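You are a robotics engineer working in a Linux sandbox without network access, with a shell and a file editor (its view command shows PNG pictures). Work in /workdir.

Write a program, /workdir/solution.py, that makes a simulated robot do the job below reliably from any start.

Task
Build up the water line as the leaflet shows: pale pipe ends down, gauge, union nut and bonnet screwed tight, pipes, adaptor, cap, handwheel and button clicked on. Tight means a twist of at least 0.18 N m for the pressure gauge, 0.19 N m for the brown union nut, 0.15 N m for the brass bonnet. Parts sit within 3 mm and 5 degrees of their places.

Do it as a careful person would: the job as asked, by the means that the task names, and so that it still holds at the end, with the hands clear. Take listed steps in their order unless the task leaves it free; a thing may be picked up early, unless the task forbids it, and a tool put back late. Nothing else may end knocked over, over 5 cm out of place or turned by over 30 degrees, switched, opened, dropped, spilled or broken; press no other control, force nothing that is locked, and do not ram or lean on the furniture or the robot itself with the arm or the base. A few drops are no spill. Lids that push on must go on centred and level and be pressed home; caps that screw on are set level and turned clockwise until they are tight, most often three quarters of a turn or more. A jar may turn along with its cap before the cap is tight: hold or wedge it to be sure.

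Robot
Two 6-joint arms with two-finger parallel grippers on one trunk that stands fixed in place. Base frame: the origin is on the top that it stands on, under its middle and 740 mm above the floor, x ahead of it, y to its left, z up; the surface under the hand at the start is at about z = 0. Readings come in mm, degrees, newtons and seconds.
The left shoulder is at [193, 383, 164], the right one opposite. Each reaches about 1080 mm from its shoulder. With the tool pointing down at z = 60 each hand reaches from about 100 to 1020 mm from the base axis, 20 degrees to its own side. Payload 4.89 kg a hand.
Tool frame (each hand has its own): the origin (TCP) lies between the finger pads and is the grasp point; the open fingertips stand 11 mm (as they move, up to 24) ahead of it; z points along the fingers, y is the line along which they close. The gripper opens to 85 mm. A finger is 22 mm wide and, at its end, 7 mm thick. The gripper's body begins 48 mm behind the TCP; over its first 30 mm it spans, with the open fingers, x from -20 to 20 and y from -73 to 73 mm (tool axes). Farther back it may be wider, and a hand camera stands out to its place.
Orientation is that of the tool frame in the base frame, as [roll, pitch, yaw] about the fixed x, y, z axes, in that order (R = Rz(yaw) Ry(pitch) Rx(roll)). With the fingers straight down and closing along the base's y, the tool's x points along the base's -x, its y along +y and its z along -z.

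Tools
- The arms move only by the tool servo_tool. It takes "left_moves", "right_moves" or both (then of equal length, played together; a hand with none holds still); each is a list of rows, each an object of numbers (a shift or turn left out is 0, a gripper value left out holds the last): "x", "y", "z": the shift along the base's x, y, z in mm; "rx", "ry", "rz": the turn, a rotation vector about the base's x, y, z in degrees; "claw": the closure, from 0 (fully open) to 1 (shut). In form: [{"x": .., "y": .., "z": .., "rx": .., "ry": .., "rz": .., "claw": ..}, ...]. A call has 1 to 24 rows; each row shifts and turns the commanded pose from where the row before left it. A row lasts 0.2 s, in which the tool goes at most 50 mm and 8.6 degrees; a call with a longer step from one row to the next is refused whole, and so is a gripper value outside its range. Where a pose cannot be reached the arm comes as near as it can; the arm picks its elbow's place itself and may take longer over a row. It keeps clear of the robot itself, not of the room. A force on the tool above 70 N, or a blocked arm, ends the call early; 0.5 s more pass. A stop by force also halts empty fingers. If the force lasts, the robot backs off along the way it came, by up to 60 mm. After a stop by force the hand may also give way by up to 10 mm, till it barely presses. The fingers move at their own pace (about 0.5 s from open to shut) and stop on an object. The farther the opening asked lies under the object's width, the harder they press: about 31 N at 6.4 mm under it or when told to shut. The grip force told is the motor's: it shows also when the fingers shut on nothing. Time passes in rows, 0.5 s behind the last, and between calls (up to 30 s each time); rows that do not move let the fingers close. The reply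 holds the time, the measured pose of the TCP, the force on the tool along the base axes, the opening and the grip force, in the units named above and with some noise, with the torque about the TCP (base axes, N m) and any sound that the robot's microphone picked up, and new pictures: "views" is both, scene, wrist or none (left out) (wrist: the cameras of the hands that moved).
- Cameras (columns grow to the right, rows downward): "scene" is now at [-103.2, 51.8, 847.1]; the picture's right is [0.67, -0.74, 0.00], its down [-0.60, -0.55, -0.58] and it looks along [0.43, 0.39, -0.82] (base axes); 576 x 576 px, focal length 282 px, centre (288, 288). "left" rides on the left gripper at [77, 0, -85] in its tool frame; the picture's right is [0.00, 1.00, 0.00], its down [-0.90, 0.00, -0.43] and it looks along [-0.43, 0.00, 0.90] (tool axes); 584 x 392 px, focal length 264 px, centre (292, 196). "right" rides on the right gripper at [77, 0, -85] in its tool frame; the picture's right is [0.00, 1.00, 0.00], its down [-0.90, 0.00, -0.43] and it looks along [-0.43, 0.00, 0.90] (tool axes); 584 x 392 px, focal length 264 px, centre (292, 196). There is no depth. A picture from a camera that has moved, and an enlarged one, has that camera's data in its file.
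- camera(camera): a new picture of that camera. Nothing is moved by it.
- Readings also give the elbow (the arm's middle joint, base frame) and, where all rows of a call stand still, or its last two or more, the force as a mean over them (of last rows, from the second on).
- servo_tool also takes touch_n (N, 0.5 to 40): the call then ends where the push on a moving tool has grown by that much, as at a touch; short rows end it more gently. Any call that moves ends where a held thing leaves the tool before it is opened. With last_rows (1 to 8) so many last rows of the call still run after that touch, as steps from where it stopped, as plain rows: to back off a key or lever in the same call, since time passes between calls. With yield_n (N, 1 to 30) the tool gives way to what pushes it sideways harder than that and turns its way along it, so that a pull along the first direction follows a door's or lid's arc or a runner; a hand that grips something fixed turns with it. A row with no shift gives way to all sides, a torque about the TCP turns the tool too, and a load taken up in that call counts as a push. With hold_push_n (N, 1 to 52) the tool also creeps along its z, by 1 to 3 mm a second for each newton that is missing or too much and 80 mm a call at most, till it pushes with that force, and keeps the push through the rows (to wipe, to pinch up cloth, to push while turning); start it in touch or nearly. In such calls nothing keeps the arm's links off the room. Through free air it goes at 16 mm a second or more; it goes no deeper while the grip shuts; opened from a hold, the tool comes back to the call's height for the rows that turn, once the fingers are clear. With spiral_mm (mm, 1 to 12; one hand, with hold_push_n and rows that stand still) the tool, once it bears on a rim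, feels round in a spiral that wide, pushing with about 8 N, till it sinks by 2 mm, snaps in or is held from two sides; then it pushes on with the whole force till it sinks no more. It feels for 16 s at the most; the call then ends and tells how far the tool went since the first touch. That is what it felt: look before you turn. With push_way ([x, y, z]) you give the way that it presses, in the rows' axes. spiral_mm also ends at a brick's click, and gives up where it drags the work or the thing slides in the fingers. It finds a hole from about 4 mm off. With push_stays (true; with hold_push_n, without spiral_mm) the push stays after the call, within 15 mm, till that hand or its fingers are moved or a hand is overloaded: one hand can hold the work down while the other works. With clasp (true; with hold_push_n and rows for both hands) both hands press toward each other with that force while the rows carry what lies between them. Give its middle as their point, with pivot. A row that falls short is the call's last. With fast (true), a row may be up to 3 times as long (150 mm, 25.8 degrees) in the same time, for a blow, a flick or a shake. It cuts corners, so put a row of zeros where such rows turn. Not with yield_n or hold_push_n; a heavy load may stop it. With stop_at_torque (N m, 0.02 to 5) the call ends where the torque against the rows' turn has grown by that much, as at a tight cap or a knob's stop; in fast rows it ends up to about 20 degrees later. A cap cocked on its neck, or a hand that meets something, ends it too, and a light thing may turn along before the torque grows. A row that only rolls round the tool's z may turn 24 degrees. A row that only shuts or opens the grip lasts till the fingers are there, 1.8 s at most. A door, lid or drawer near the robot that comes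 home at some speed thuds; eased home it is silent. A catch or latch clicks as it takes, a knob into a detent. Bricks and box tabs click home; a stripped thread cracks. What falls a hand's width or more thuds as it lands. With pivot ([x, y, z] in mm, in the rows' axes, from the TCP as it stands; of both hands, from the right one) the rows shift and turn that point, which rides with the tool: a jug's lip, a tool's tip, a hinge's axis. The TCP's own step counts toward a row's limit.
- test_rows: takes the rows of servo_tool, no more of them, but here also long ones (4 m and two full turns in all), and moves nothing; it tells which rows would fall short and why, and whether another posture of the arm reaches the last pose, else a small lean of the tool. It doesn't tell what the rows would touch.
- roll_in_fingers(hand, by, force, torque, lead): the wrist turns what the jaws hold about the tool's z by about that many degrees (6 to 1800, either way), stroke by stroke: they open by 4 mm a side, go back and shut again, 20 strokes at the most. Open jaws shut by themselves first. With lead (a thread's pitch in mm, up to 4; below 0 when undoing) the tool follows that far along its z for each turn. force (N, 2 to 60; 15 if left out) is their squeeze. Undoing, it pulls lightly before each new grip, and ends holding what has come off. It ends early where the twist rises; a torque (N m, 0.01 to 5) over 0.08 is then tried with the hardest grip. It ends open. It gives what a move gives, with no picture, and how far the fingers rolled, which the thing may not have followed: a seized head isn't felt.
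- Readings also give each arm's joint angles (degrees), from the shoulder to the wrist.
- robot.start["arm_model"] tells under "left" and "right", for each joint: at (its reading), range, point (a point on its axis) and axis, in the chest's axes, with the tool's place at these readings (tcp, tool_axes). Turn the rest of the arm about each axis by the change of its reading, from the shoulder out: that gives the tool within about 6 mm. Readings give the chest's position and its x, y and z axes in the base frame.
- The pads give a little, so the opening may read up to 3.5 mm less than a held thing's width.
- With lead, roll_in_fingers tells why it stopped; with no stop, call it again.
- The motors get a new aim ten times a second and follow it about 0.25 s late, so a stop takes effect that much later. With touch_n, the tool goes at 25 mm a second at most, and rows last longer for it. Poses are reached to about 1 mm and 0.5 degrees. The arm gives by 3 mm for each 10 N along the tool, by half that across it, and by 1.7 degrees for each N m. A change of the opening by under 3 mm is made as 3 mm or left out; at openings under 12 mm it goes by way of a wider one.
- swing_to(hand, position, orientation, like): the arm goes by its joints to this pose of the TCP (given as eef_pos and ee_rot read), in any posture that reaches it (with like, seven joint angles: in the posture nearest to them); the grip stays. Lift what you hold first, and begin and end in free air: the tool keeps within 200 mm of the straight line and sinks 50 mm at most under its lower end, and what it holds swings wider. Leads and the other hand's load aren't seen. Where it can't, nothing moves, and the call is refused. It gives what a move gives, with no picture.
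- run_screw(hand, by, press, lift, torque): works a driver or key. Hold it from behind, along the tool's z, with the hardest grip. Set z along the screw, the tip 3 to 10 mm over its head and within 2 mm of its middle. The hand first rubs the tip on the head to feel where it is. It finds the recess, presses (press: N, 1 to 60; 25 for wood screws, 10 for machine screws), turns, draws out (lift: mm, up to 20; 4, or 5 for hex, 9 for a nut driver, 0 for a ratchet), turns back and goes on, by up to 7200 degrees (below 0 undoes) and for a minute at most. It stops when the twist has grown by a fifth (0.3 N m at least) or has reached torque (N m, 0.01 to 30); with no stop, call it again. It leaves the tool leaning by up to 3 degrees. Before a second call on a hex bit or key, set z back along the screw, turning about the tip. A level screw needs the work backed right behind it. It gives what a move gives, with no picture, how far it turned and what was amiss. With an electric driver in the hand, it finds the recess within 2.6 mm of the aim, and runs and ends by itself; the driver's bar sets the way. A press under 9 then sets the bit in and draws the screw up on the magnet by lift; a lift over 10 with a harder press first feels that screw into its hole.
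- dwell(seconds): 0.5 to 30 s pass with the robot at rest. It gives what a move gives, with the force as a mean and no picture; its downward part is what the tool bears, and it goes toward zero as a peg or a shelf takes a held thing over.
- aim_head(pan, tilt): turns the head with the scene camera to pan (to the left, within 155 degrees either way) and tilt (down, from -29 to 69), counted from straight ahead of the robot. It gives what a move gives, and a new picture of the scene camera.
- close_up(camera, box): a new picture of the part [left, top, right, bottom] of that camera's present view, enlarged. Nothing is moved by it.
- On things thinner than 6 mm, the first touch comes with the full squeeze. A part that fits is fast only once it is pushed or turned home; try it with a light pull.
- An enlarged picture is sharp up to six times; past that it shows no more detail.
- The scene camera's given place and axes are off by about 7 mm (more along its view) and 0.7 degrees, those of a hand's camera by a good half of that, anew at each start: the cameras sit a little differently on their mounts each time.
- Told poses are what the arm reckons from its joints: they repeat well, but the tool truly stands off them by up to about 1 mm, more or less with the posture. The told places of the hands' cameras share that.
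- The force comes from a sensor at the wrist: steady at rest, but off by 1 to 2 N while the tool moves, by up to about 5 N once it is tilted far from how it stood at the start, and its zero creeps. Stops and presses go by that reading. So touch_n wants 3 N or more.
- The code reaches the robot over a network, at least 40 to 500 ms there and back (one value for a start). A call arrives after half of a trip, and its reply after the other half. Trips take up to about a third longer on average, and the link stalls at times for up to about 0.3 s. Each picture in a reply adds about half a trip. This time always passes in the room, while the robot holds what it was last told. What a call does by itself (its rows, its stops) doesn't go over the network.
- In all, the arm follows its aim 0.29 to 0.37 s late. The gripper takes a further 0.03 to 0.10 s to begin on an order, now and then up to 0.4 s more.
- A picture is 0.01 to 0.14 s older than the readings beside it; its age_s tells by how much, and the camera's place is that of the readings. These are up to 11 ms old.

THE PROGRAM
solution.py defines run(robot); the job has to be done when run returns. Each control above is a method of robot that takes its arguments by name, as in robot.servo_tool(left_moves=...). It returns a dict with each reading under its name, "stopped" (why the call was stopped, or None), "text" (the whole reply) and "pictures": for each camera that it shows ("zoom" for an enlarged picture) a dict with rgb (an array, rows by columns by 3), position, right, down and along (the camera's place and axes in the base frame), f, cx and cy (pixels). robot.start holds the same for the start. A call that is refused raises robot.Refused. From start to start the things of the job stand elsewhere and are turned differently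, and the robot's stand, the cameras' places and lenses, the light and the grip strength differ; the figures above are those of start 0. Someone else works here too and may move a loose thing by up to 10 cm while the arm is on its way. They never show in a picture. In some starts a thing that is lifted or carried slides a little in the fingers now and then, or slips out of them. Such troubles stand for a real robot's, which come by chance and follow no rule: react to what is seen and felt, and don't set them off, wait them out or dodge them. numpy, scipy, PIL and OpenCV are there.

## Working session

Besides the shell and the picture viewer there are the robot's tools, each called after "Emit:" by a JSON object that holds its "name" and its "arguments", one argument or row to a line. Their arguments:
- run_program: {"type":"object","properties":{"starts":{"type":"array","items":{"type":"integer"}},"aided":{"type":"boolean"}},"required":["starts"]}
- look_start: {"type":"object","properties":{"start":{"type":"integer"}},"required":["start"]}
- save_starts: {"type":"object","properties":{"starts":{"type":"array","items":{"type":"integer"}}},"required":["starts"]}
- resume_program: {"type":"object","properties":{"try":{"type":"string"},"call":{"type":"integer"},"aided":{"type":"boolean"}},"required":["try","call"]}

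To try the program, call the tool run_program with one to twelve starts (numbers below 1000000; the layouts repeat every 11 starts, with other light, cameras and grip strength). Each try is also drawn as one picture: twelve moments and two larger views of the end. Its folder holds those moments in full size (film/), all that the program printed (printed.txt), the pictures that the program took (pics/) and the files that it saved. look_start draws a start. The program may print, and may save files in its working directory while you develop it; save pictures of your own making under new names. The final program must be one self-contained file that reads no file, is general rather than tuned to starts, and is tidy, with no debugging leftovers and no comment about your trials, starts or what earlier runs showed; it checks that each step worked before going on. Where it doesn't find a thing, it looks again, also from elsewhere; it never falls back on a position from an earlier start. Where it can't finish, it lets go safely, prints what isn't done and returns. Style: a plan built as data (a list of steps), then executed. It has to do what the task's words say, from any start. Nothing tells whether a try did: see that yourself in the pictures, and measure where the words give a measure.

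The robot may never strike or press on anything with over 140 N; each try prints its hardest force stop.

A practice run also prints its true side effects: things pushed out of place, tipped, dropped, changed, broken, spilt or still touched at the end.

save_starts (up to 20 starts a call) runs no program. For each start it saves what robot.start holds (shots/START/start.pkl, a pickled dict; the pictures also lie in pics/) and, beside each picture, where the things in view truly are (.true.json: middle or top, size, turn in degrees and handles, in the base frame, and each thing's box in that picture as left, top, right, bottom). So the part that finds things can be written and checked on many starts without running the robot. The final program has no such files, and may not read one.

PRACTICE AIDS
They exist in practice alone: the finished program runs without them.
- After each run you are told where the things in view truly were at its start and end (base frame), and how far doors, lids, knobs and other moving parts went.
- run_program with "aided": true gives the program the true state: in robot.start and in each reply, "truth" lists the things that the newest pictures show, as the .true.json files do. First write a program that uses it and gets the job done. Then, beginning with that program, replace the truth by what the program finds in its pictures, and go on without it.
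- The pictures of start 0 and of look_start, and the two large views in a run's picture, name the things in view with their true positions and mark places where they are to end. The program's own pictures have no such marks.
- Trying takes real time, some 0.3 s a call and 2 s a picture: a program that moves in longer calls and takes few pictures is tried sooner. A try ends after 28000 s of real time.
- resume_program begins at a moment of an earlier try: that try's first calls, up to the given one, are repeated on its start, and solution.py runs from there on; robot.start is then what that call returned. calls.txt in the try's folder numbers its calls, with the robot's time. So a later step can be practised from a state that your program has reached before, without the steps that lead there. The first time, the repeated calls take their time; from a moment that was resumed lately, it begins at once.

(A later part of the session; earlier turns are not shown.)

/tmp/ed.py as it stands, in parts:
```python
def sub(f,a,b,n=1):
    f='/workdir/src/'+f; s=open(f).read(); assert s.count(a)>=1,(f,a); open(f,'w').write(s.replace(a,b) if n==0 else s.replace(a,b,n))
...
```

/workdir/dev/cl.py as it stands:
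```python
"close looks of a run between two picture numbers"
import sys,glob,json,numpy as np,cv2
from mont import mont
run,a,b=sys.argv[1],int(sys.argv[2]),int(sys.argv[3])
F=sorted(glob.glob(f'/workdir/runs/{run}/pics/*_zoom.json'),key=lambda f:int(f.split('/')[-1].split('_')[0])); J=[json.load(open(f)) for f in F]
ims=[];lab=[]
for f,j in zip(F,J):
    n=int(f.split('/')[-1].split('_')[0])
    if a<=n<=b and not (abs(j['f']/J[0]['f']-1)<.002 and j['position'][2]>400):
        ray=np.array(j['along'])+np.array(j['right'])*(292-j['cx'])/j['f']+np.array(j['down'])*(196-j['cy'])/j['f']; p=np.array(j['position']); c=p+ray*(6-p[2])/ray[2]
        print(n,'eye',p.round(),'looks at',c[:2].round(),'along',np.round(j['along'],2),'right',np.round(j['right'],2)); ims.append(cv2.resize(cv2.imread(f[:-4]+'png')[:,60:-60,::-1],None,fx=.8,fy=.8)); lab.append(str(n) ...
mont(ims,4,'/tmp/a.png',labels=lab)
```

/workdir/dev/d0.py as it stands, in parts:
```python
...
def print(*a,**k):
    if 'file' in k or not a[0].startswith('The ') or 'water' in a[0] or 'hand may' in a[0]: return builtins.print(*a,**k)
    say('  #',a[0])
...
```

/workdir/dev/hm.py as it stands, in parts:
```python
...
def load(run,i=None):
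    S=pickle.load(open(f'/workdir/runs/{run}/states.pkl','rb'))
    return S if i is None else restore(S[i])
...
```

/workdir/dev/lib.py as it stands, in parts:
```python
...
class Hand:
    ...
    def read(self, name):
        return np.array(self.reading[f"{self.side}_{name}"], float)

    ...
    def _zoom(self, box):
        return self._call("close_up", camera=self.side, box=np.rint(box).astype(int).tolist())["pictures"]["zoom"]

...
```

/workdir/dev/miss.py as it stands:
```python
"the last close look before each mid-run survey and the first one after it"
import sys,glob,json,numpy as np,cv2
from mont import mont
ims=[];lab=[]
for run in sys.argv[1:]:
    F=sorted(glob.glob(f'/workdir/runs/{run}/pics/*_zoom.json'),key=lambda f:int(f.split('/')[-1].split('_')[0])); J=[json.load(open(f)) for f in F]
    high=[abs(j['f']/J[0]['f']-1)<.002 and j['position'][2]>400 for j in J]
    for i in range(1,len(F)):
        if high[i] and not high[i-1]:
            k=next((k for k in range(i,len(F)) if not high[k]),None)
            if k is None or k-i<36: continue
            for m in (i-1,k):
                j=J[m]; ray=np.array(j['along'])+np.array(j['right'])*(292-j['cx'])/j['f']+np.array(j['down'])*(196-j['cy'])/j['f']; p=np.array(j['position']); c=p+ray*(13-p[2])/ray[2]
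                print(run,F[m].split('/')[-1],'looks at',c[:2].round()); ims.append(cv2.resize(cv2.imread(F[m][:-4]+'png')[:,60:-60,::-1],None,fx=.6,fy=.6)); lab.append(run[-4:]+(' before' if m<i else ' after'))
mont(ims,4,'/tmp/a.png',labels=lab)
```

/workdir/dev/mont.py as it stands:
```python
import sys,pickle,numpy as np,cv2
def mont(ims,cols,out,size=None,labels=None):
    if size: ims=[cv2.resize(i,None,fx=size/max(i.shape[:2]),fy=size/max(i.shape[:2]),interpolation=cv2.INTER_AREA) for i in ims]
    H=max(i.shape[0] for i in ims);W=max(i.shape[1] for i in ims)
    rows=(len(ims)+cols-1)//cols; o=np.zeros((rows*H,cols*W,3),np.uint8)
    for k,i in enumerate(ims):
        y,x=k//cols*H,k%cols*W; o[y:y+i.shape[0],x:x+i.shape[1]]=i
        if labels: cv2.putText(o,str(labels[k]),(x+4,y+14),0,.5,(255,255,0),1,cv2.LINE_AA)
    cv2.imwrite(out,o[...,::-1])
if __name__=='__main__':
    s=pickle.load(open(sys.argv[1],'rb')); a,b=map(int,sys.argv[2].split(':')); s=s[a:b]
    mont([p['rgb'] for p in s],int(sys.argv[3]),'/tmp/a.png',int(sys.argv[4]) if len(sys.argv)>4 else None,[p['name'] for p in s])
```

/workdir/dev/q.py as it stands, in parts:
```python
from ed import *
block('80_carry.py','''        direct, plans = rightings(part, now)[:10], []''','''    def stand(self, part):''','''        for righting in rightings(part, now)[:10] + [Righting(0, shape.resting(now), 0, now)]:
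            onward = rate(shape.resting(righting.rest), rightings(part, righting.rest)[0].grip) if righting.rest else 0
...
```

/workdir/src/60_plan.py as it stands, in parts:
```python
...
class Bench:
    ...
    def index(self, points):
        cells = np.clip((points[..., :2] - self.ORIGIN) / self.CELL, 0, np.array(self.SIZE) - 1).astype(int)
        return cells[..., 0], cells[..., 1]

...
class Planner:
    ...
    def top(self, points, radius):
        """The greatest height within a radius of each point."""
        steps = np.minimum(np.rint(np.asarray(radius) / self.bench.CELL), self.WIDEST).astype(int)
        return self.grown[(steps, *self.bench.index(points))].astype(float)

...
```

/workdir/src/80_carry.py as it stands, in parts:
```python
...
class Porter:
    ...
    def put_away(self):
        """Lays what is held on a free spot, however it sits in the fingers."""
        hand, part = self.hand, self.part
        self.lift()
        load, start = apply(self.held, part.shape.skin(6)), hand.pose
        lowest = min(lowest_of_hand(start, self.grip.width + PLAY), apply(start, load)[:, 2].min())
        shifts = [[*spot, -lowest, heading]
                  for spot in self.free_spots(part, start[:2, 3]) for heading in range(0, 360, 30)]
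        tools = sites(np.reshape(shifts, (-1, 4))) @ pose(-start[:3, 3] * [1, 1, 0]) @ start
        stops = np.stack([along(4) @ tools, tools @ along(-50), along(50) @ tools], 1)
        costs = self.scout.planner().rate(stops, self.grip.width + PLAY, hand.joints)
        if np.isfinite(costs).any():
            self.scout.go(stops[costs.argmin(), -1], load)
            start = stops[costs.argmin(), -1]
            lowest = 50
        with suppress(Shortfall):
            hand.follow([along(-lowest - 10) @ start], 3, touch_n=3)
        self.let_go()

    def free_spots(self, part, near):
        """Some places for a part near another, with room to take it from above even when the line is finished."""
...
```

```bash
cd /workdir; python - <<'E'
import glob,re,numpy as np
for r in sorted(glob.glob('runs/039_*')+glob.glob('runs/037_*')+glob.glob('runs/044_*')):
    L=open(r+'/log.txt').read()
    def D(tag):
        return np.array([np.array(m.split(),float) for m in re.findall(tag+r' .*? sup (?:0\.[6-9]\d|1.00) d \[(.*?)\]',L)])
    a,b,c=D('on_line'),D('in_hand'),D('receiver')
    print(r[5:],'on_line z med %.1f'%np.median(a[:,2]),'xy %.1f'%np.median(np.hypot(*a[:,:2].T)),'| in_hand med',np.median(b,0).round(1),'| receiver xy %.1f'%np.median(np.hypot(*c[:,:2].T)),'| spirals',open(r+'/moves.txt').read().count('spiral_mm'))
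E
awk '$1>=352 && $1<=385' runs/044_start1011/moves.txt | cut -c1-260; grep -A22 "^764" runs/044_start1011/log.txt | cut -c1-160 | head -30; grep -E "take True slant 0 w (2[345]|1[678])" runs/044*/log.txt | cut -c1-100
```

```text
037_start33 on_line z med 0.8 xy 0.6 | in_hand med [ 0.  -0.  -0.5] | receiver xy 0.4 | spirals 1
037_start34 on_line z med -0.6 xy 0.5 | in_hand med [0. 0. 0.] | receiver xy 0.4 | spirals 1
037_start39 on_line z med -0.3 xy 0.6 | in_hand med [-0.1  0.2  0.2] | receiver xy 0.4 | spirals 2
037_start41 on_line z med -0.1 xy 0.5 | in_hand med [ 0.1  0.  -0.4] | receiver xy 0.3 | spirals 1
039_start50 on_line z med -0.1 xy 0.7 | in_hand med [ 0.1 -0.2  0. ] | receiver xy 0.4 | spirals 1
039_start53 on_line z med 0.2 xy 0.3 | in_hand med [-0.1 -0.6 -0.2] | receiver xy 0.4 | spirals 1
039_start55 on_line z med 0.2 xy 0.4 | in_hand med [ 0.  -0.4  0.2] | receiver xy 0.3 | spirals 3
039_start58 on_line z med 1.1 xy 0.5 | in_hand med [ 0.1 -0.4 -0.5] | receiver xy 0.4 | spirals 4
044_start1007 on_line z med 0.2 xy 0.4 | in_hand med [-0.3 -0.5  0.2] | receiver xy 0.4 | spirals 2
044_start1010 on_line z med 0.3 xy 0.5 | in_hand med [-0.3  0.1  0.1] | receiver xy 0.4 | spirals 0
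044_start1011 on_line z med 0.0 xy 0.8 | in_hand med [-0.2  0.4  0.8] | receiver xy 0.6 | spirals 1
044_start1012 on_line z med 0.2 xy 0.5 | in_hand med [ 0.2  0.  -0. ] | receiver xy 0.4 | spirals 2
352 747.5 r 15 [-0.0, 0.7, -65.1, -0.2, -0.0, -0.0]  {'touch_n': 7} -> [123.9, -108.4, 35.5] P  F [0.5, 0.2, 0.2] M -0.01 w 45.9 0.0  
353 749.5 r 1 [0, 0, 0, 0, 0, 0] 0.0  -> [124.0, -108.2, 35.6] P  F [-0.5, -0.1, 3.6] M -0.01 w 34.0 30.9  
354 751.0 r 3 [0.0, 0.0, 10.0, 0.0, 0.0, 0.0]  {'touch_n': 8} -> [123.7, -108.2, 44.8] P [-164.1  216.1    9.2] F [-0.1, -0.1, -0.9] M -0.01 w 34.0 30.7  
355 753.0 r 6 [0.0, 0.0, 50.0, 0.0, 0.0, 0.0]   -> [123.7, -108.2, 94.8] P [-164.3  215.9   59.2] F [-0.4, 0.6, -1.5] M 0.0 w 34.0 30.8  
356 756.5 r 13 [165.2, -120.5, 138.1, 0.2, -0.3, -29.7]   -> [288.5, -227.8, 233.0] P [ -0.4  96.2 197.4] F [-0.2, 0.5, -1.1] M 0.0 w 34.0 30.7  
359 760.7 r 12 [2.0, -1.2, -52.6, -0.5, 0.2, 0.1]  {'touch_n': 5} -> [290.4, -229.8, 179.8] P [  1.2  93.9 142.7] F [0.5, 1.1, -0.7] M -0.01 w 34.0 30.7  
360 764.3 r 20 [0.1, 0.8, -15.7, 0.2, 0.1, 0.1]  {'touch_n': 4} -> [290.4, -228.6, 170.4] P [  1.2  95.  133.3] F [-0.6, -0.7, 0.2] M 0.0 w 34.0 31.0 STOP 
361 770.0 r 24 [0.0, 0.0, -23.3, 0.0, 0.0, 0.0]  {'touch_n': 22} -> [291.0, -229.1, 154.2] P [  1.9  94.4 117.1] F [-3.5, -4.4, 18.7] M 0.01 w 34.0 30.5  
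362 771.0 r 1 [0.0, 0.0, 0.0, 0.0, 0.0, 0.0]  {'touch_n': 22} -> [291.0, -229.1, 154.1] P [  1.9  94.4 117. ] F [-3.3, -4.6, 18.5] M 0.0 w 34.0 30.8  
363 772.7 r 1 [0, 0, 0, 0, 0, 0] 46.0  -> [290.9, -229.2, 154.1] P [  1.8  94.3 117. ] F [-0.1, 0.1, -0.2] M -0.01 w 45.9 0.0  
364 774.8 r 6 [-0.0, 0.7, 50.0, 0.0, 0.0, 0.0]   -> [291.0, -228.2, 196.9] P  F [-0.1, 0.3, -1.5] M 0.0 w 45.9 0.0  
365 776.0 r 1 [0, 0, 0, 0, 0, 0] 10.0  -> [291.0, -228.2, 196.9] P  F [0.1, 0.4, -1.4] M 0.0 w 9.9 0.0  
366 777.3 r 2 [-0.5, -2.0, 11.0, 0.8, 0.0, 0.0]   -> [289.9, -230.1, 208.2] P  F [0.1, 0.3, -0.4] M 0.01 w 9.9 0.2  
367 783.0 r 24 [0.0, 0.0, -23.4, 0.0, 0.0, 0.0]  {'touch_n': 34} -> [290.2, -230.0, 189.2] P  F [-3.0, -1.4, 12.9] M -0.03 w 9.9 0.4  
368 787.5 r 15 [0.0, 0.0, -13.6, 0.0, 0.0, 0.0]  {'touch_n': 34} -> [291.0, -230.2, 185.0] P  F [-9.9, -3.9, 40.3] M 0.03 w 8.9 9.2  ['heard: snap']
369 789.0 r 8 [0.0, 0.1, 76.9, -0.2, -0.2, -0.5]   -> [290.2, -230.0, 208.2] P  F [0.3, 0.3, -1.0] M -0.01 w 10.6 0.1 STOP ['stopped in row 4 (right hand): the held thing left the tool; the commanded pose is now the measured one']
370 790.0 r 1 [0.0, 0.0, 0.0, 0.0, 0.0, 0.0]   -> [290.3, -230.0, 208.2] P  F [0.3, 0.2, -1.3] M -0.01 w 10.6 0.1  
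371 791.3 r 1 [0, 0, 0, 0, 0, 0] 16.6  -> [290.2, -230.0, 208.2] P  F [0.5, 0.0, -1.2] M 0.01 w 16.5 0.0  
372 792.8 r 3 [0.1, -0.1, 15.0, 0.0, 0.0, 0.0]   -> [290.0, -230.0, 223.4] P  F [0.2, 0.4, -0.5] M 0.0 w 16.5 0.1  
373 798.5 r 24 [-11.1, -0.3, 14.7, 4.4, -3.1, -142.0]   -> [278.7, -229.4, 237.9] P  F [0.2, 0.4, -0.8] M -0.01 w 16.5 0.0  
374 801.2 r 9 [-3.0, -0.2, 3.8, 2.7, -0.9, -38.4]   -> [275.5, -229.5, 241.6] P  F [0.8, 0.9, -0.8] M -0.01 w 16.5 0.1  
376 805.4 r 15 [13.7, -55.3, -18.0, 39.3, -17.8, 83.0]   -> [290.0, -285.3, 223.8] P  F [1.0, 1.4, -0.1] M 0.07 w 16.5 0.0  
378 815.5 r 19 [-1.0, 55.4, 4.7, -27.7, -21.9, 74.0]   -> [288.5, -229.9, 229.0] P  F [0.0, -0.2, -0.9] M 0.01 w 16.5 0.0  
379 816.7 r 1 [0, 0, 0, 0, 0, 0] 46.0  -> [288.4, -229.9, 229.0] P  F [0.0, -0.3, -0.9] M 0.01 w 46.5 0.0  
381 818.2 r 1 [0, 0, 0, 0, 0, 0] 46.0  -> [288.4, -229.9, 229.0] P  F [0.1, -0.4, -0.8] M 0.01 w 46.5 0.3  
382 819.7 r 3 [0.8, -0.2, -12.7, 0.3, 0.7, -0.1]   -> [289.2, -230.7, 215.9] P  F [-0.4, 0.3, 0.9] M -0.01 w 46.5 0.0  
383 823.4 r 14 [-0.6, 1.0, -64.6, 0.2, -0.0, -0.0]  {'touch_n': 7} -> [288.8, -228.8, 150.9] P  F [0.0, 0.8, -0.3] M -0.01 w 46.5 0.0  
384 824.8 r 1 [0, 0, 0, 0, 0, 0] 0.0  -> [289.0, -229.5, 151.2] P  F [-0.2, -3.9, 0.3] M -0.02 w 33.7 30.6  
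385 827.5 r 9 [0.0, 0.0, -7.1, 0.0, 0.0, 0.0]  {'touch_n': 22} -> [289.0, -229.4, 151.1] P [  0.3  94.9 117. ] F [-5.5, -5.4, 19.3] M -0.04 w 33.7 30.8  
764   in at 133.3 (meets 132.0) snaps 0
789   !! 369 ['stopped in row 4 (right hand): the held thing left the tool; the commanded pose is now the measured one']
789 TROUBLE Trouble('the move stopped in row 4 (right hand): the held thing left the tool') call 369 ['logged', 'fit', 'click', 'tamp', 'settle', 'follow', 'ser
805   on_line blue adaptor sup 0.63 d [  0.9  -0.4 -10.6] lean 0.4 | err [-1.  0.] foot 119.0 tilt 1
805   on_line blue adaptor sup 0.64 d [  1.   -0.4 -10.6] lean 0.5 | err [-1.  0.] foot 119.0 tilt 1
805 STEP blue adaptor call 377
817   make_out blue adaptor sup 0.94 d [-0.6  0.3 -2.2] lean 0.8 | err [-2.  0.] foot 119.0 tilt 1
825   take True slant 1 w 33.7 30.6
849   make_out blue adaptor sup 0.94 d [ 0.2 -0.5 -1.6] lean 0.7 | err [-2.  0.] foot 119.0 tilt 0
857   take True slant 1 w 34.0 30.9
863   # The blue adaptor has clicked on.
863   snaps 0
875   on_line blue adaptor sup 0.71 d [ 0.9 -0.5  0.2] lean 0.3 | err [-1.  0.] foot 119.0 tilt 0
875   # The blue adaptor sits within 1.2 mm and 0.3 degrees.
875 STEP chrome cover dome call 407
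880   make_out chrome cover dome sup 0.85 d [-0.5  0.5  0. ] lean 0.0 | err [-1.  1.] foot 0.0 tilt 0
880   make_out chrome cover dome sup 0.44 d [-3.6 -0.8  0. ] lean 180.0 | err [-3. -1.] foot 0.0 tilt 0
880   make_out chrome cover dome sup 0.85 d [-0.3 -2.   0. ] lean 0.0 | err [-1.  1.] foot 0.0 tilt 0
888   take True slant 0 w 51.5 30.9
895   in_hand chrome cover dome sup 0.85 d [0.1 0.7 0.8] lean 0.5 | err [-2.  2.] foot 178.0 tilt 0
895   receiver brass bonnet sup 0.77 d [-0.1  0.7  0. ] lean 0.0 | err [-1.  1.] foot 61.0 tilt 0
914   in at 62.9 (meets 64.0) snaps 0
928   on_line chrome cover dome sup 0.76 d [0.7 0.7 0.3] lean 0.5 | err [-0.  1.] foot 64.0 tilt 0
runs/044_start1007/log.txt:326   take True slant 0 w 25.7 4.1
runs/044_start1007/log.txt:458   take True slant 0 w 24.8 31.7
runs/044_start1007/log.txt:1079   take True slant 0 w 18.8 17.7
runs/044_start1007/log.txt:1452   take True slant 0 w 24.4 31.9
runs/044_start1007/log.txt:1530   take True slant 0 w 16.8 32.1
runs/044_start1010/log.txt:246   take True slant 0 w 25.2 3.9
runs/044_start1010/log.txt:1182   take True slant 0 w 18.7 16.9
runs/044_start1010/log.txt:1541   take True slant 0 w 24.8 37.8
runs/044_start1010/log.txt:1624   take True slant 0 w 16.9 38.3
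runs/044_start1011/log.txt:231   take True slant 0 w 25.1 3.6
runs/044_start1011/log.txt:348   take True slant 0 w 24.4 30.9
runs/044_start1011/log.txt:1162   take True slant 0 w 18.8 18.1
runs/044_start1011/log.txt:1672   take True slant 0 w 24.4 30.8
runs/044_start1011/log.txt:1717   take True slant 0 w 16.8 30.7
runs/044_start1012/log.txt:248   take True slant 0 w 25.9 3.9
runs/044_start1012/log.txt:325   take True slant 0 w 24.8 24.8
runs/044_start1012/log.txt:1277   take True slant 0 w 18.5 19.1
runs/044_start1012/log.txt:1515   take True slant 0 w 18.9 18.3
runs/044_start1012/log.txt:1985   take True slant 0 w 24.8 25.1
runs/044_start1012/log.txt:2029   take True slant 0 w 16.6 24.7
```

```bash
cd /workdir/dev; python - <<'E'
from ed import *
sub('60_plan.py',"*self.bench.index(points))].astype(float)","*self.bench.index(points))]")
sub('80_carry.py',"""        shifts = [[*spot, -lowest, heading]
                  for spot in self.free_spots(part, start[:2, 3]) for heading in range(0, 360, 30)]""","""        spots = self.free_spots(part, start[:2, 3])
        shifts = [[*spot, -lowest, heading] for spot in spots for heading in range(0, 360, 30)]""")
E
cd ..; grep -n "\.top(" src/*.py | cut -c1-160; dev/build.sh; md5sum solution.py; awk 'length>120' solution.py; python -m pyflakes solution.py 2>&1 | head; diff dev/final_040.py solution.py | grep -E '^>' ; cp -r src /tmp/src_044; cd dev; timeout 400 python dry.py 3 4 2>&1 | tail -3 | cut -c1-200; timeout 150 python drop.py 0 0 2>&1 | tail -3 | cut -c1-200
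```

```text
src/60_plan.py:110:        above = [centres[..., 2] - depth * radii > self.top(centres, width * radii)
src/60_plan.py:122:            result[result] = (tips[..., 2] - under > self.top(tips, margin)).all(1) \
src/60_plan.py:132:        hidden = (line[..., 2] < self.top(line, 6)) & (norm((line - target)[..., :2]) > nearest)
src/80_carry.py:149:        room = sum(planner.top(spots, radius) < 3 for radius in (40, 50, 60, 72))
src/80_carry.py:201:        blocked = np.mean(planner.top(path, 0) > np.maximum(path[..., 2] + 2, planner.top(skin[::5], 0)), (0, 2))
src/80_carry.py:202:        crowding = np.mean([planner.top(skin.mean(0) + shifts, part.shape.radius + gap) for gap in range(4, 60, 8)], 0)
2f113d36700bdac575140af2a9d58f56  solution.py
python3.13: No module named pyflakes
>     (3.9, 16, "orange"), (3.9, 12, "black"), (0, 12, "black")), ((12, 16, 18.5), (0, 12, 10.3)), tips=10, squeeze=3)
>     (8.9, 11, "black")), ((7, 11, 36), (0, 7, 24)), tips=5, squeeze=12, soft=True)
>     """What stands on the bench, whose top is at z = 0: a height map of the fixed things, and the parts' poses."""
>         return np.c_[places, BOARD[2] * self.on_board(places)]
>         ports = [(*self.port(port)[:2, 3], *((port.finished, 27) if finished else (port.RIM, port.outer)))
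>                  for part, frame in self.places.items() if frame[2, 3] > 50 and lean(frame) < 20]
>             np.maximum.at(heights, self.index(points), np.rint(points[:, 2]).astype(np.int16))
>         return self.grown[(steps, *self.bench.index(points))]
>         self.solid = [np.all([view.project_plane(mask, level) == 0 for view, mask in zip(views, bare)], 0)
>         layers = [view.project_plane(view.fits[shape.main].max(0), ground + 12) for view in self.views]
>         mount, manifold, values = hand.mount, bench.manifold, np.zeros(9)
>             bench.manifold = manifold @ pose((*values[6:8], 0), values[8] * UP)
>             return np.concatenate(misfits + [values[:3] / 5, 2 * values[3:6]])
>         if middle[2] > 52:
>         misses = doubted(part, places[part], scout.doubts)
>         if misses:      # the fingers may have slid off it, so they go a little deeper
>             hand.follow([tool @ along(min(1.5 * misses, 3))], 0.5, rest=1, touch_n=3)
>         spots = self.free_spots(part, start[:2, 3])
>         shifts = [[*spot, -lowest, heading] for spot in spots for heading in range(0, 360, 30)]
>             lowest = 50
>             hand.follow([along(-lowest - 10) @ start], 3, touch_n=3)
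>         room = sum(planner.top(spots, radius) < 3 for radius in (40, 50, 60, 72))
>             tools = sites([[*spot, 0, heading] for heading in range(0, 360, 30)]) @ grip.frame
>         rows = [[*spot, 0, heading] for spot in spots for heading in range(0, 360, 30)]
>         return self.porter.frame[2, 3]
>         hand, porter = self.hand, self.porter
>         top = guide.shape.height + (self.bench.places[guide][2, 3] if guide in PARTS else 0)
>         foot = pose((*places[step.part][:2, 3], step.meets))
3 56s 2791 |............... span75:pressure gauge . pipe:w52g42 .....
4 43s 2796 |............... span45:pressure gauge .......
0 short brown pipe rest 180 at [204. 488.] local [-86. 114.] board False ... 8s ok
```

Emit:
{"name": "run_program", "arguments": {
  "starts": [1013,1014,1015,1016]
}}

```text
start 1013: the program ran to its end; ended at 2411 s after 1172 calls; force stops 0; side effects: none; picture: runs/045_start1013/film.png
truly, at the start (base frame, mm): orange strainer washer middle [276.0, 2.0, 8.0], turned -152.0 degrees; black union gasket middle [150.0, -320.0, 6.0], turned 3.0 degrees; brown union tail middle [206.0, -276.0, 18.0], turned 173.0 degrees; brass jumper middle [516.0, -544.0, 15.0], turned -32.0 degrees; chrome cover dome middle [433.0, -477.0, 12.0], turned -3.0 degrees; long brown pipe middle [244.0, -218.0, 13.0], turned 174.0 degrees; blue adaptor middle [364.0, 103.0, 17.0], turned -6.0 degrees; brass bonnet middle [239.0, -348.0, 13.0], turned 88.0 degrees; brown union nut middle [289.0, -459.0, 12.0], turned -53.0 degrees; pressure gauge middle [281.0, -64.0, 23.0], turned -1.0 degrees; short brown pipe middle [123.0, -129.0, 13.0], turned 74.0 degrees; red handwheel middle [306.0, -564.0, 11.0], turned 5.0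 degrees; white test cap middle [413.0, -150.0, 13.0], turned 119.0 degrees; blue index button middle [456.0, -418.0, 7.0], turned 9.0 degrees; green cross spacer middle [260.0, -805.0, 13.0], turned -90.0 degrees; green cross spacer middle [260.0, -745.0, 13.0], turned -78.0 degrees
truly, at the end (base frame, mm): orange strainer washer middle [340.0, -180.0, 158.0], turned 146.0 degrees; brown union tail middle [341.0, -275.0, 87.0], turned 73.0 degrees; brass jumper middle [340.0, -370.0, 69.0], turned -17.0 degrees; chrome cover dome middle [340.0, -369.0, 76.0], turned 14.0 degrees; long brown pipe middle [340.0, -180.0, 95.0], turned -76.0 degrees; blue adaptor middle [340.0, -180.0, 140.0], turned 84.0 degrees; brass bonnet middle [340.0, -370.0, 90.0], turned -142.0 degrees; brown union nut middle [340.0, -275.0, 72.0], turned 26.0 degrees; pressure gauge middle [340.0, -180.0, 176.0], turned -36.0 degrees; short brown pipe middle [341.0, -275.0, 112.0], turned 68.0 degrees; red handwheel middle [340.0, -370.0, 115.0], turned 49.0 degrees; white test cap middle [341.0, -275.0, 133.0], turned -61.0 degrees; blue index button middle [340.0, -370.0, 129.0], turned 10.0 degrees; green cross spacer middle [260.0, -745.0, 13.0], turned -78.0 degrees; green cross spacer middle [260.0, -805.0, 13.0], turned -90.0 degrees; red cement tile middle [355.0, -790.0, 8.0], turned 177.0 degrees
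The brass jumper sits within 1.0 mm and 0.4 degrees.
The black union gasket sits within 0.9 mm and 0.3 degrees.
The long brown pipe has clicked on.
The long brown pipe sits within 0.3 mm and 0.1 degrees.
Looking again: the fingers missed the brass bonnet.
Looking again: the move stopped in row 23 (right hand): the held thing left the tool.
Looking again: the brass bonnet doesn't find its way in.
Looking again: what was gripped is fast.
The brass bonnet is tight, at 0.25 N m.
The brass bonnet sits within 1.0 mm and 0.7 degrees.
Looking again: the move stopped in row 6 (right hand): the held thing left the tool.
The brown union tail sits within 1.0 mm and 0.3 degrees.
The blue adaptor has clicked on.
The blue adaptor sits within 0.4 mm and 0.2 degrees.
The chrome cover dome sits within 0.9 mm and 0.2 degrees.
Looking again: the move stopped in row 5 (right hand): the held thing left the tool.
The brown union nut is tight, at 0.32 N m.
The brown union nut sits within 0.3 mm and 0.3 degrees.
The orange strainer washer sits within 1.0 mm and 0.9 degrees.
The pressure gauge is tight, at 0.33 N m.
The pressure gauge sits within 0.9 mm and 0.1 degrees.
The red handwheel has clicked on.
The red handwheel sits within 0.3 mm and 0.2 degrees.
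The short brown pipe has clicked on.
The short brown pipe sits within 0.7 mm and 1.2 degrees.
The blue index button has clicked on.
The blue index button sits within 0.5 mm and 0.2 degrees.
The white test cap has clicked on.
The white test cap sits within 0.7 mm and 0.1 degrees.
The water line is built.

start 1014: the program ran to its end; ended at 1734 s after 808 calls; force stops 0; side effects: none; picture: runs/045_start1014/film.png
truly, at the start (base frame, mm): orange strainer washer middle [433.0, 422.0, 8.0], turned 84.0 degrees; black union gasket middle [247.0, 202.0, 6.0], turned -83.0 degrees; brown union tail middle [150.0, 290.0, 18.0], turned 38.0 degrees; brass jumper middle [450.0, 346.0, 15.0], turned 103.0 degrees; chrome cover dome middle [238.0, 288.0, 12.0], turned -12.0 degrees; long brown pipe middle [391.0, 619.0, 13.0], turned -56.0 degrees; blue adaptor middle [401.0, 493.0, 17.0], turned -155.0 degrees; brass bonnet middle [268.0, 117.0, 13.0], turned 101.0 degrees; brown union nut middle [239.0, 461.0, 12.0], turned -41.0 degrees; pressure gauge middle [295.0, 601.0, 23.0], turned 128.0 degrees; short brown pipe middle [422.0, 249.0, 13.0], turned 14.0 degrees; red handwheel middle [353.0, 132.0, 11.0], turned 1.0 degrees; white test cap middle [225.0, 621.0, 13.0], turned -84.0 degrees; blue index button middle [404.0, 377.0, 7.0], turned 155.0 degrees; orange socket tester middle [300.0, 725.0, 35.0], turned -90.0 degrees; blue cement tile middle [355.0, -105.0, 8.0], turned 94.0 degrees
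truly, at the end (base frame, mm): orange strainer washer middle [340.0, 420.0, 158.0], turned 16.0 degrees; brown union tail middle [340.0, 325.0, 87.0], turned 56.0 degrees; brass jumper middle [340.0, 229.0, 69.0], turned 89.0 degrees; chrome cover dome middle [340.0, 230.0, 76.0], turned 32.0 degrees; long brown pipe middle [340.0, 420.0, 95.0], turned 108.0 degrees; blue adaptor middle [340.0, 420.0, 140.0], turned -24.0 degrees; brown union nut middle [340.0, 325.0, 72.0], turned -66.0 degrees; pressure gauge middle [340.0, 420.0, 176.0], turned 73.0 degrees; short brown pipe middle [340.0, 325.0, 112.0], turned -131.0 degrees; red handwheel middle [340.0, 230.0, 115.0], turned 24.0 degrees; white test cap middle [340.0, 325.0, 133.0], turned 67.0 degrees; blue index button middle [340.0, 230.0, 129.0], turned 124.0 degrees; orange socket tester middle [300.0, 725.0, 35.0], turned -90.0 degrees; blue dimmer module middle [230.0, 790.0, 21.0], turned -85.0 degrees; white dimmer knob middle [230.0, 720.0, 8.0], turned -90.0 degrees; white switch module middle [230.0, 870.0, 15.0], turned -96.0 degrees
The brass jumper sits within 0.4 mm and 0.2 degrees.
The black union gasket sits within 0.8 mm and 0.6 degrees.
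The long brown pipe has clicked on.
The long brown pipe sits within 0.8 mm and 0.2 degrees.
The brass bonnet is tight, at 0.24 N m.
The brass bonnet sits within 1.1 mm and 0.8 degrees.
The brown union tail sits within 1.2 mm and 0.5 degrees.
The blue adaptor has clicked on.
The blue adaptor sits within 0.9 mm and 1.4 degrees.
The chrome cover dome sits within 0.7 mm and 0.2 degrees.
The brown union nut is tight, at 0.33 N m.
The brown union nut sits within 0.5 mm and 0.5 degrees.
The orange strainer washer sits within 1.4 mm and 0.9 degrees.
The pressure gauge is tight, at 0.30 N m.
The pressure gauge sits within 0.8 mm and 0.4 degrees.
The red handwheel has clicked on.
The red handwheel sits within 0.4 mm and 0.4 degrees.
Looking again: the move stopped in row 24 (left hand): the held thing left the tool.
The short brown pipe has clicked on.
The short brown pipe sits within 0.6 mm and 1.0 degrees.
The blue index button has clicked on.
The blue index button sits within 0.2 mm and 0.3 degrees.
The white test cap has clicked on.
The white test cap sits within 0.3 mm and 0.5 degrees.
The water line is built.

start 1015: the program ran to its end; ended at 3341 s after 1893 calls; force stops 0; side effects: wl stub on the floor; picture: runs/045_start1015/film.png
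truly, at the start (base frame, mm): orange strainer washer middle [455.0, 592.0, 8.0], turned 113.0 degrees; black union gasket middle [148.0, 701.0, 6.0], turned -169.0 degrees; brown union tail middle [259.0, 472.0, 18.0], turned -50.0 degrees; brass jumper middle [429.0, 325.0, 15.0], turned 18.0 degrees; chrome cover dome middle [363.0, 152.0, 12.0], turned 156.0 degrees; long brown pipe middle [162.0, 565.0, 13.0], turned -80.0 degrees; blue adaptor middle [280.0, 622.0, 17.0], turned 104.0 degrees; brown union nut middle [420.0, 430.0, 12.0], turned -82.0 degrees; pressure gauge middle [335.0, 703.0, 23.0], turned 38.0 degrees; short brown pipe middle [516.0, 672.0, 13.0], turned 165.0 degrees; red handwheel middle [388.0, 244.0, 11.0], turned 34.0 degrees; white test cap middle [396.0, 795.0, 13.0], turned -67.0 degrees; orange socket tester middle [300.0, 825.0, 35.0], turned -90.0 degrees; blue dimmer module middle [230.0, 890.0, 21.0], turned -85.0 degrees; white switch module middle [230.0, 970.0, 15.0], turned -96.0 degrees; red cement tile middle [440.0, -5.0, 8.0], turned -85.0 degrees
truly, at the end (base frame, mm): orange strainer washer middle [340.0, 520.0, 158.0], turned 58.0 degrees; black union gasket middle [340.0, 425.0, 68.0], turned 110.0 degrees; brown union tail middle [340.0, 425.0, 86.0], turned -80.0 degrees; chrome cover dome middle [340.0, 330.0, 76.0], turned -173.0 degrees; long brown pipe middle [340.0, 520.0, 95.0], turned 74.0 degrees; blue adaptor middle [340.0, 520.0, 140.0], turned 124.0 degrees; brown union nut middle [340.0, 425.0, 72.0], turned -72.0 degrees; pressure gauge middle [340.0, 519.0, 176.0], turned -5.0 degrees; red handwheel middle [340.0, 330.0, 115.0], turned 52.0 degrees; white test cap middle [396.0, 795.0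, 13.0], turned -67.0 degrees; orange socket tester middle [300.0, 825.0, 35.0], turned -90.0 degrees; white dimmer knob middle [230.0, 820.0, 8.0], turned -90.0 degrees; blue dimmer module middle [230.0, 890.0, 21.0], turned -85.0 degrees; white cover plate middle [385.0, 935.0, 6.0], turned -95.0 degrees; white switch module middle [230.0, 970.0, 15.0], turned -96.0 degrees
The brass jumper sits within 0.9 mm and 0.2 degrees.
Looking again: the move stopped in row 3 (left hand): the held thing left the tool.
The black union gasket sits within 0.3 mm and 0.2 degrees.
The long brown pipe has clicked on.
The long brown pipe sits within 0.2 mm and 0.5 degrees.
The brass bonnet is tight, at 0.24 N m.
The brass bonnet sits within 0.9 mm and 0.9 degrees.
The brown union tail sits within 0.4 mm and 0.2 degrees.
The blue adaptor has clicked on.
The blue adaptor sits within 0.7 mm and 1.3 degrees.
The chrome cover dome sits within 0.7 mm and 0.2 degrees.
Looking again: the fingers met something at the brown union nut.
The brown union nut is tight, at 0.32 N m.
The brown union nut sits within 0.6 mm and 0.1 degrees.
The orange strainer washer sits within 0.9 mm and 0.7 degrees.
The pressure gauge is tight, at 0.39 N m.
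The pressure gauge sits within 0.5 mm and 0.9 degrees.
The red handwheel has clicked on.
The red handwheel sits within 0.4 mm and 0.2 degrees.
Looking again: the move stopped in row 17 (left hand): the held thing left the tool.
Looking again: the short brown pipe is not to be seen.
Looking again: the short brown pipe is not where it was.
Looking again: the short brown pipe is not to be seen.
Looking again: the short brown pipe is not to be seen.
Looking again: the short brown pipe is not to be seen.
Looking again: the short brown pipe is not to be seen.
Stopped: the short brown pipe is not to be seen.
Not done: short brown pipe, blue index button, white test cap.

start 1016: the program ran to its end; ended at 2010 s after 816 calls; force stops 0; side effects: none; picture: runs/045_start1016/film.png
truly, at the start (base frame, mm): orange strainer washer middle [200.0, 426.0, 8.0], turned 19.0 degrees; black union gasket middle [383.0, 627.0, 6.0], turned -105.0 degrees; brown union tail middle [448.0, 521.0, 18.0], turned -169.0 degrees; brass jumper middle [499.0, 126.0, 15.0], turned -22.0 degrees; chrome cover dome middle [417.0, 343.0, 12.0], turned 93.0 degrees; long brown pipe middle [245.0, 618.0, 13.0], turned -107.0 degrees; blue adaptor middle [312.0, 686.0, 17.0], turned 155.0 degrees; brass bonnet middle [162.0, 341.0, 13.0], turned -5.0 degrees; brown union nut middle [408.0, 209.0, 12.0], turned -40.0 degrees; pressure gauge middle [77.0, 682.0, 23.0], turned -165.0 degrees; short brown pipe middle [249.0, 744.0, 13.0], turned 107.0 degrees; white test cap middle [577.0, 663.0, 13.0], turned 128.0 degrees; blue index button middle [224.0, 325.0, 7.0], turned 114.0 degrees; red cement tile middle [440.0, -5.0, 8.0], turned -85.0 degrees; blue cement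 tile middle [355.0, -5.0, 8.0], turned 94.0 degrees; orange socket tester middle [300.0, 825.0, 35.0], turned -90.0 degrees
truly, at the end (base frame, mm): black union gasket middle [340.0, 425.0, 69.0], turned -120.0 degrees; brown union tail middle [340.0, 425.0, 87.0], turned -167.0 degrees; chrome cover dome middle [340.0, 329.0, 76.0], turned 94.0 degrees; long brown pipe middle [340.0, 520.0, 95.0], turned 93.0 degrees; blue adaptor middle [340.0, 520.0, 140.0], turned -34.0 degrees; brown union nut middle [340.0, 425.0, 72.0], turned 15.0 degrees; pressure gauge middle [340.0, 520.0, 176.0], turned 97.0 degrees; short brown pipe middle [340.0, 425.0, 112.0], turned -32.0 degrees; red handwheel middle [340.0, 330.0, 115.0], turned 158.0 degrees; white test cap middle [340.0, 425.0, 133.0], turned -127.0 degrees; blue index button middle [340.0, 330.0, 129.0], turned 114.0 degrees; orange socket tester middle [300.0, 825.0, 35.0], turned -90.0 degrees; white dimmer knob middle [230.0, 820.0, 8.0], turned -90.0 degrees; blue dimmer module middle [230.0, 890.0, 21.0], turned -85.0 degrees; white cover plate middle [385.0, 935.0, 6.0], turned -95.0 degrees; white switch module middle [230.0, 970.0, 15.0], turned -96.0 degrees
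The brass jumper sits within 0.8 mm and 0.3 degrees.
The black union gasket sits within 0.3 mm and 0.3 degrees.
The long brown pipe has clicked on.
The long brown pipe sits within 0.5 mm and 0.1 degrees.
The brass bonnet is tight, at 0.28 N m.
The brass bonnet sits within 1.1 mm and 1.2 degrees.
The brown union tail sits within 0.9 mm and 0.2 degrees.
Looking again: the move stopped in row 22 (left hand): the held thing left the tool.
The blue adaptor has clicked on.
The blue adaptor sits within 0.4 mm and 0.2 degrees.
The chrome cover dome sits within 1.3 mm and 0.1 degrees.
The brown union nut is tight, at 0.30 N m.
The brown union nut sits within 0.3 mm and 0.1 degrees.
The orange strainer washer sits within 0.8 mm and 1.1 degrees.
The pressure gauge is tight, at 0.35 N m.
The pressure gauge sits within 0.6 mm and 0.4 degrees.
The red handwheel has clicked on.
The red handwheel sits within 0.3 mm and 0.2 degrees.
The short brown pipe has clicked on.
The short brown pipe sits within 0.5 mm and 0.7 degrees.
The blue index button has clicked on.
The blue index button sits within 0.2 mm and 0.3 degrees.
The white test cap has clicked on.
The white test cap sits within 0.8 mm and 0.3 degrees.
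The water line is built.
```

```bash
cd /workdir; cd dev; python miss.py 045_start1015; cd ..; ls runs/045_start1015/film; python - <<'E'
import glob,json,numpy as np
F=sorted(glob.glob('/workdir/runs/045_start1015/pics/*_zoom.json'),key=lambda f:int(f.split('/')[-1].split('_')[0]))
print(json.load(open(F[0])).keys())
E
```

```text
045_start1015 158_zoom.json looks at [150. 713.]
045_start1015 235_zoom.json looks at [136. 699.]
045_start1015 482_zoom.json looks at [427. 433.]
045_start1015 553_zoom.json looks at [461. 451.]
045_start1015 861_zoom.json looks at [460. 690.]
045_start1015 1020_zoom.json looks at [394. 418.]
045_start1015 1022_zoom.json looks at [347. 603.]
045_start1015 1175_zoom.json looks at [394. 419.]
045_start1015 1189_zoom.json looks at [330. 290.]
045_start1015 1344_zoom.json looks at [393. 420.]
045_start1015 1346_zoom.json looks at [346. 598.]
045_start1015 1499_zoom.json looks at [394. 419.]
045_start1015 1501_zoom.json looks at [346. 598.]
045_start1015 1653_zoom.json looks at [394. 419.]
045_start1015 1655_zoom.json looks at [346. 598.]
045_start1015 1808_zoom.json looks at [393. 419.]
045_start1015 1810_zoom.json looks at [346. 602.]
045_start1015 1962_zoom.json looks at [393. 419.]
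00_0s.png
01_47s.png
02_141s.png
03_265s.png
04_440s.png
05_859s.png
06_1066s.png
07_1466s.png
08_1807s.png
09_2227s.png
10_3056s.png
11_3341s.png
dict_keys(['position', 'right', 'down', 'along', 'f', 'cx', 'cy', 'age_s'])
```

View /workdir/runs/045_start1015/film.png

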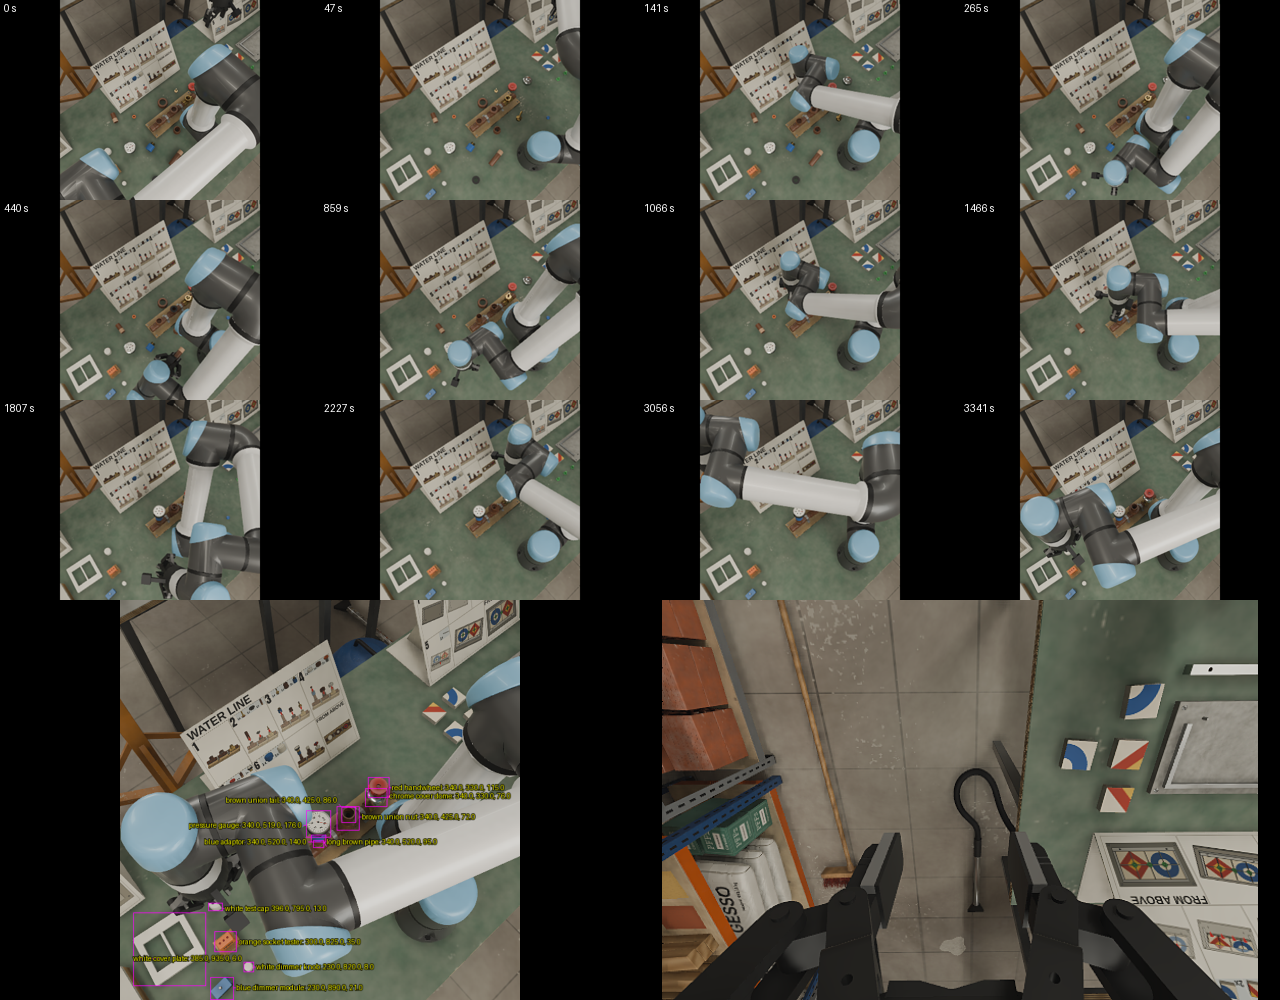

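```bash
cd /workdir/dev; python cl.py 045_start1015 835 875; cd ..; python - <<'E'
L=[l.split() for l in open('runs/045_start1015/calls.txt')]
cu=[l for l in L if l[3]=='close_up']
import glob
F=sorted(int(f.split('/')[-1].split('_')[0]) for f in glob.glob('runs/045_start1015/pics/*_zoom.json'))
print(len(cu),len(F),[(n,cu[i][0]) for i,n in enumerate(F) if 845<n<880])
E
```

```text
835 eye [243. 515. 333.] looks at [428. 514.] along [ 0.49  0.   -0.87] right [-0.01  1.   -0.  ]
837 eye [344. 360. 266.] looks at [349. 795.] along [ 0.    0.86 -0.51] right [-1.    0.01  0.  ]
840 eye [408. 170. 190.] looks at [395. 242.] along [-0.11  0.42 -0.9 ] right [-0.97 -0.26  0.  ]
848 eye [377. 264. 292.] looks at [295. 440.] along [-0.22  0.38 -0.9 ] right [-0.87 -0.5  -0.  ]
849 eye [377. 264. 292.] looks at [328. 370.] along [-0.22  0.38 -0.9 ] right [-0.87 -0.5  -0.  ]
856 eye [243. 325. 272.] looks at [393. 325.] along [ 0.49  0.01 -0.87] right [0.   1.   0.01]
858 eye [343. 170. 204.] looks at [347. 502.] along [ 0.01  0.86 -0.51] right [-1.    0.01 -0.  ]
861 eye [599. 684. 130.] looks at [451. 690.] along [-0.82  0.   -0.57] right [ 0. -1. -0.]
1019 1019 [(848, '788'), (849, '789'), (856, '796'), (858, '798'), (861, '801'), (872, '811'), (873, '812'), (874, '813'), (875, '814'), (877, '816'), (878, '817'), (879, '818')]
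```

View /tmp/a.png

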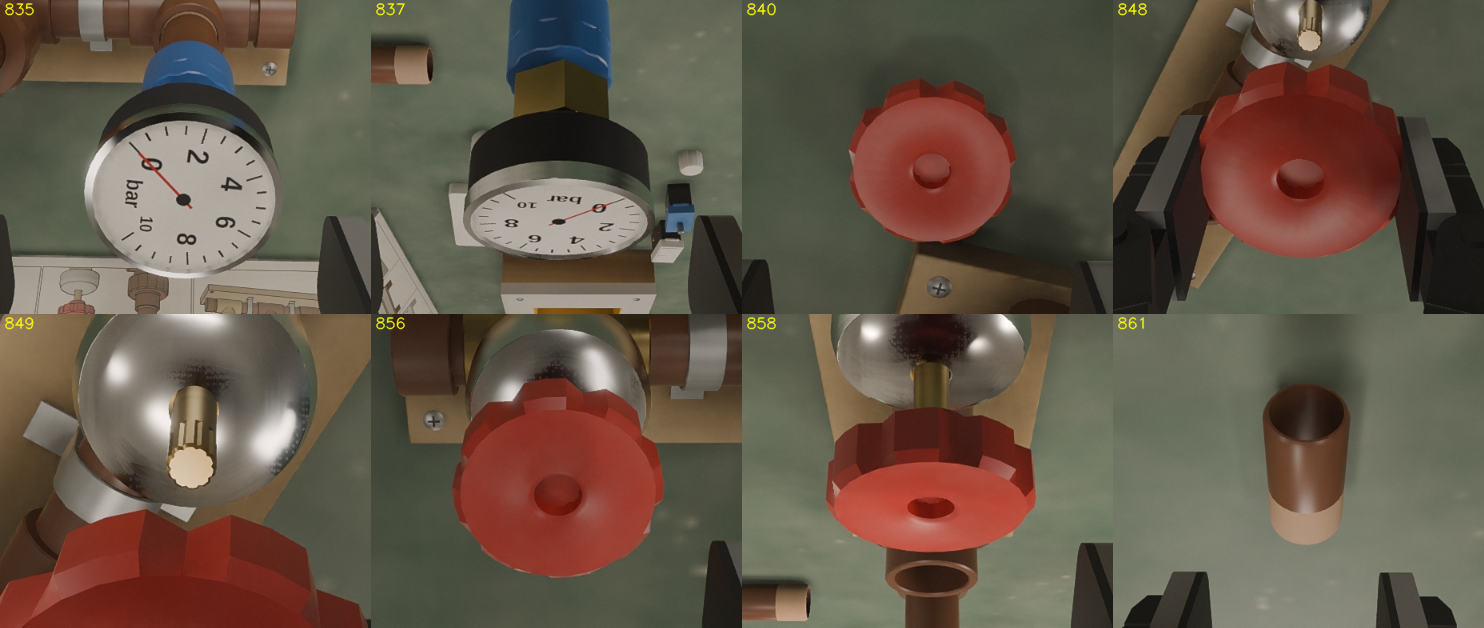

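```bash
cd /workdir; cp solution.py dev/final_045.py; sed -n 799,811p runs/045_start1015/calls.txt; cat > solution.py <<'E'
def run(robot):
    print(robot.start["text"])
    r = robot.camera(camera="scene")
    for i in range(6):
        print(r.get("clock"), [(t["name"], t["centre"]) for t in r.get("truth", []) if "short" in t["name"]])
        r = robot.camera(camera="scene")
E
```

```text
799 1703.1 s servo_tool
800 1707.7 s servo_tool
801 1707.8 s close_up
802 1710.2 s servo_tool
803 1714.1 s servo_tool
804 1715.3 s servo_tool
805 1716.9 s servo_tool
806 1719.0 s servo_tool
807 1723.4 s servo_tool
808 1724.5 s servo_tool
809 1725.8 s servo_tool
810 1729.2 s servo_tool
811 1729.3 s close_up
```

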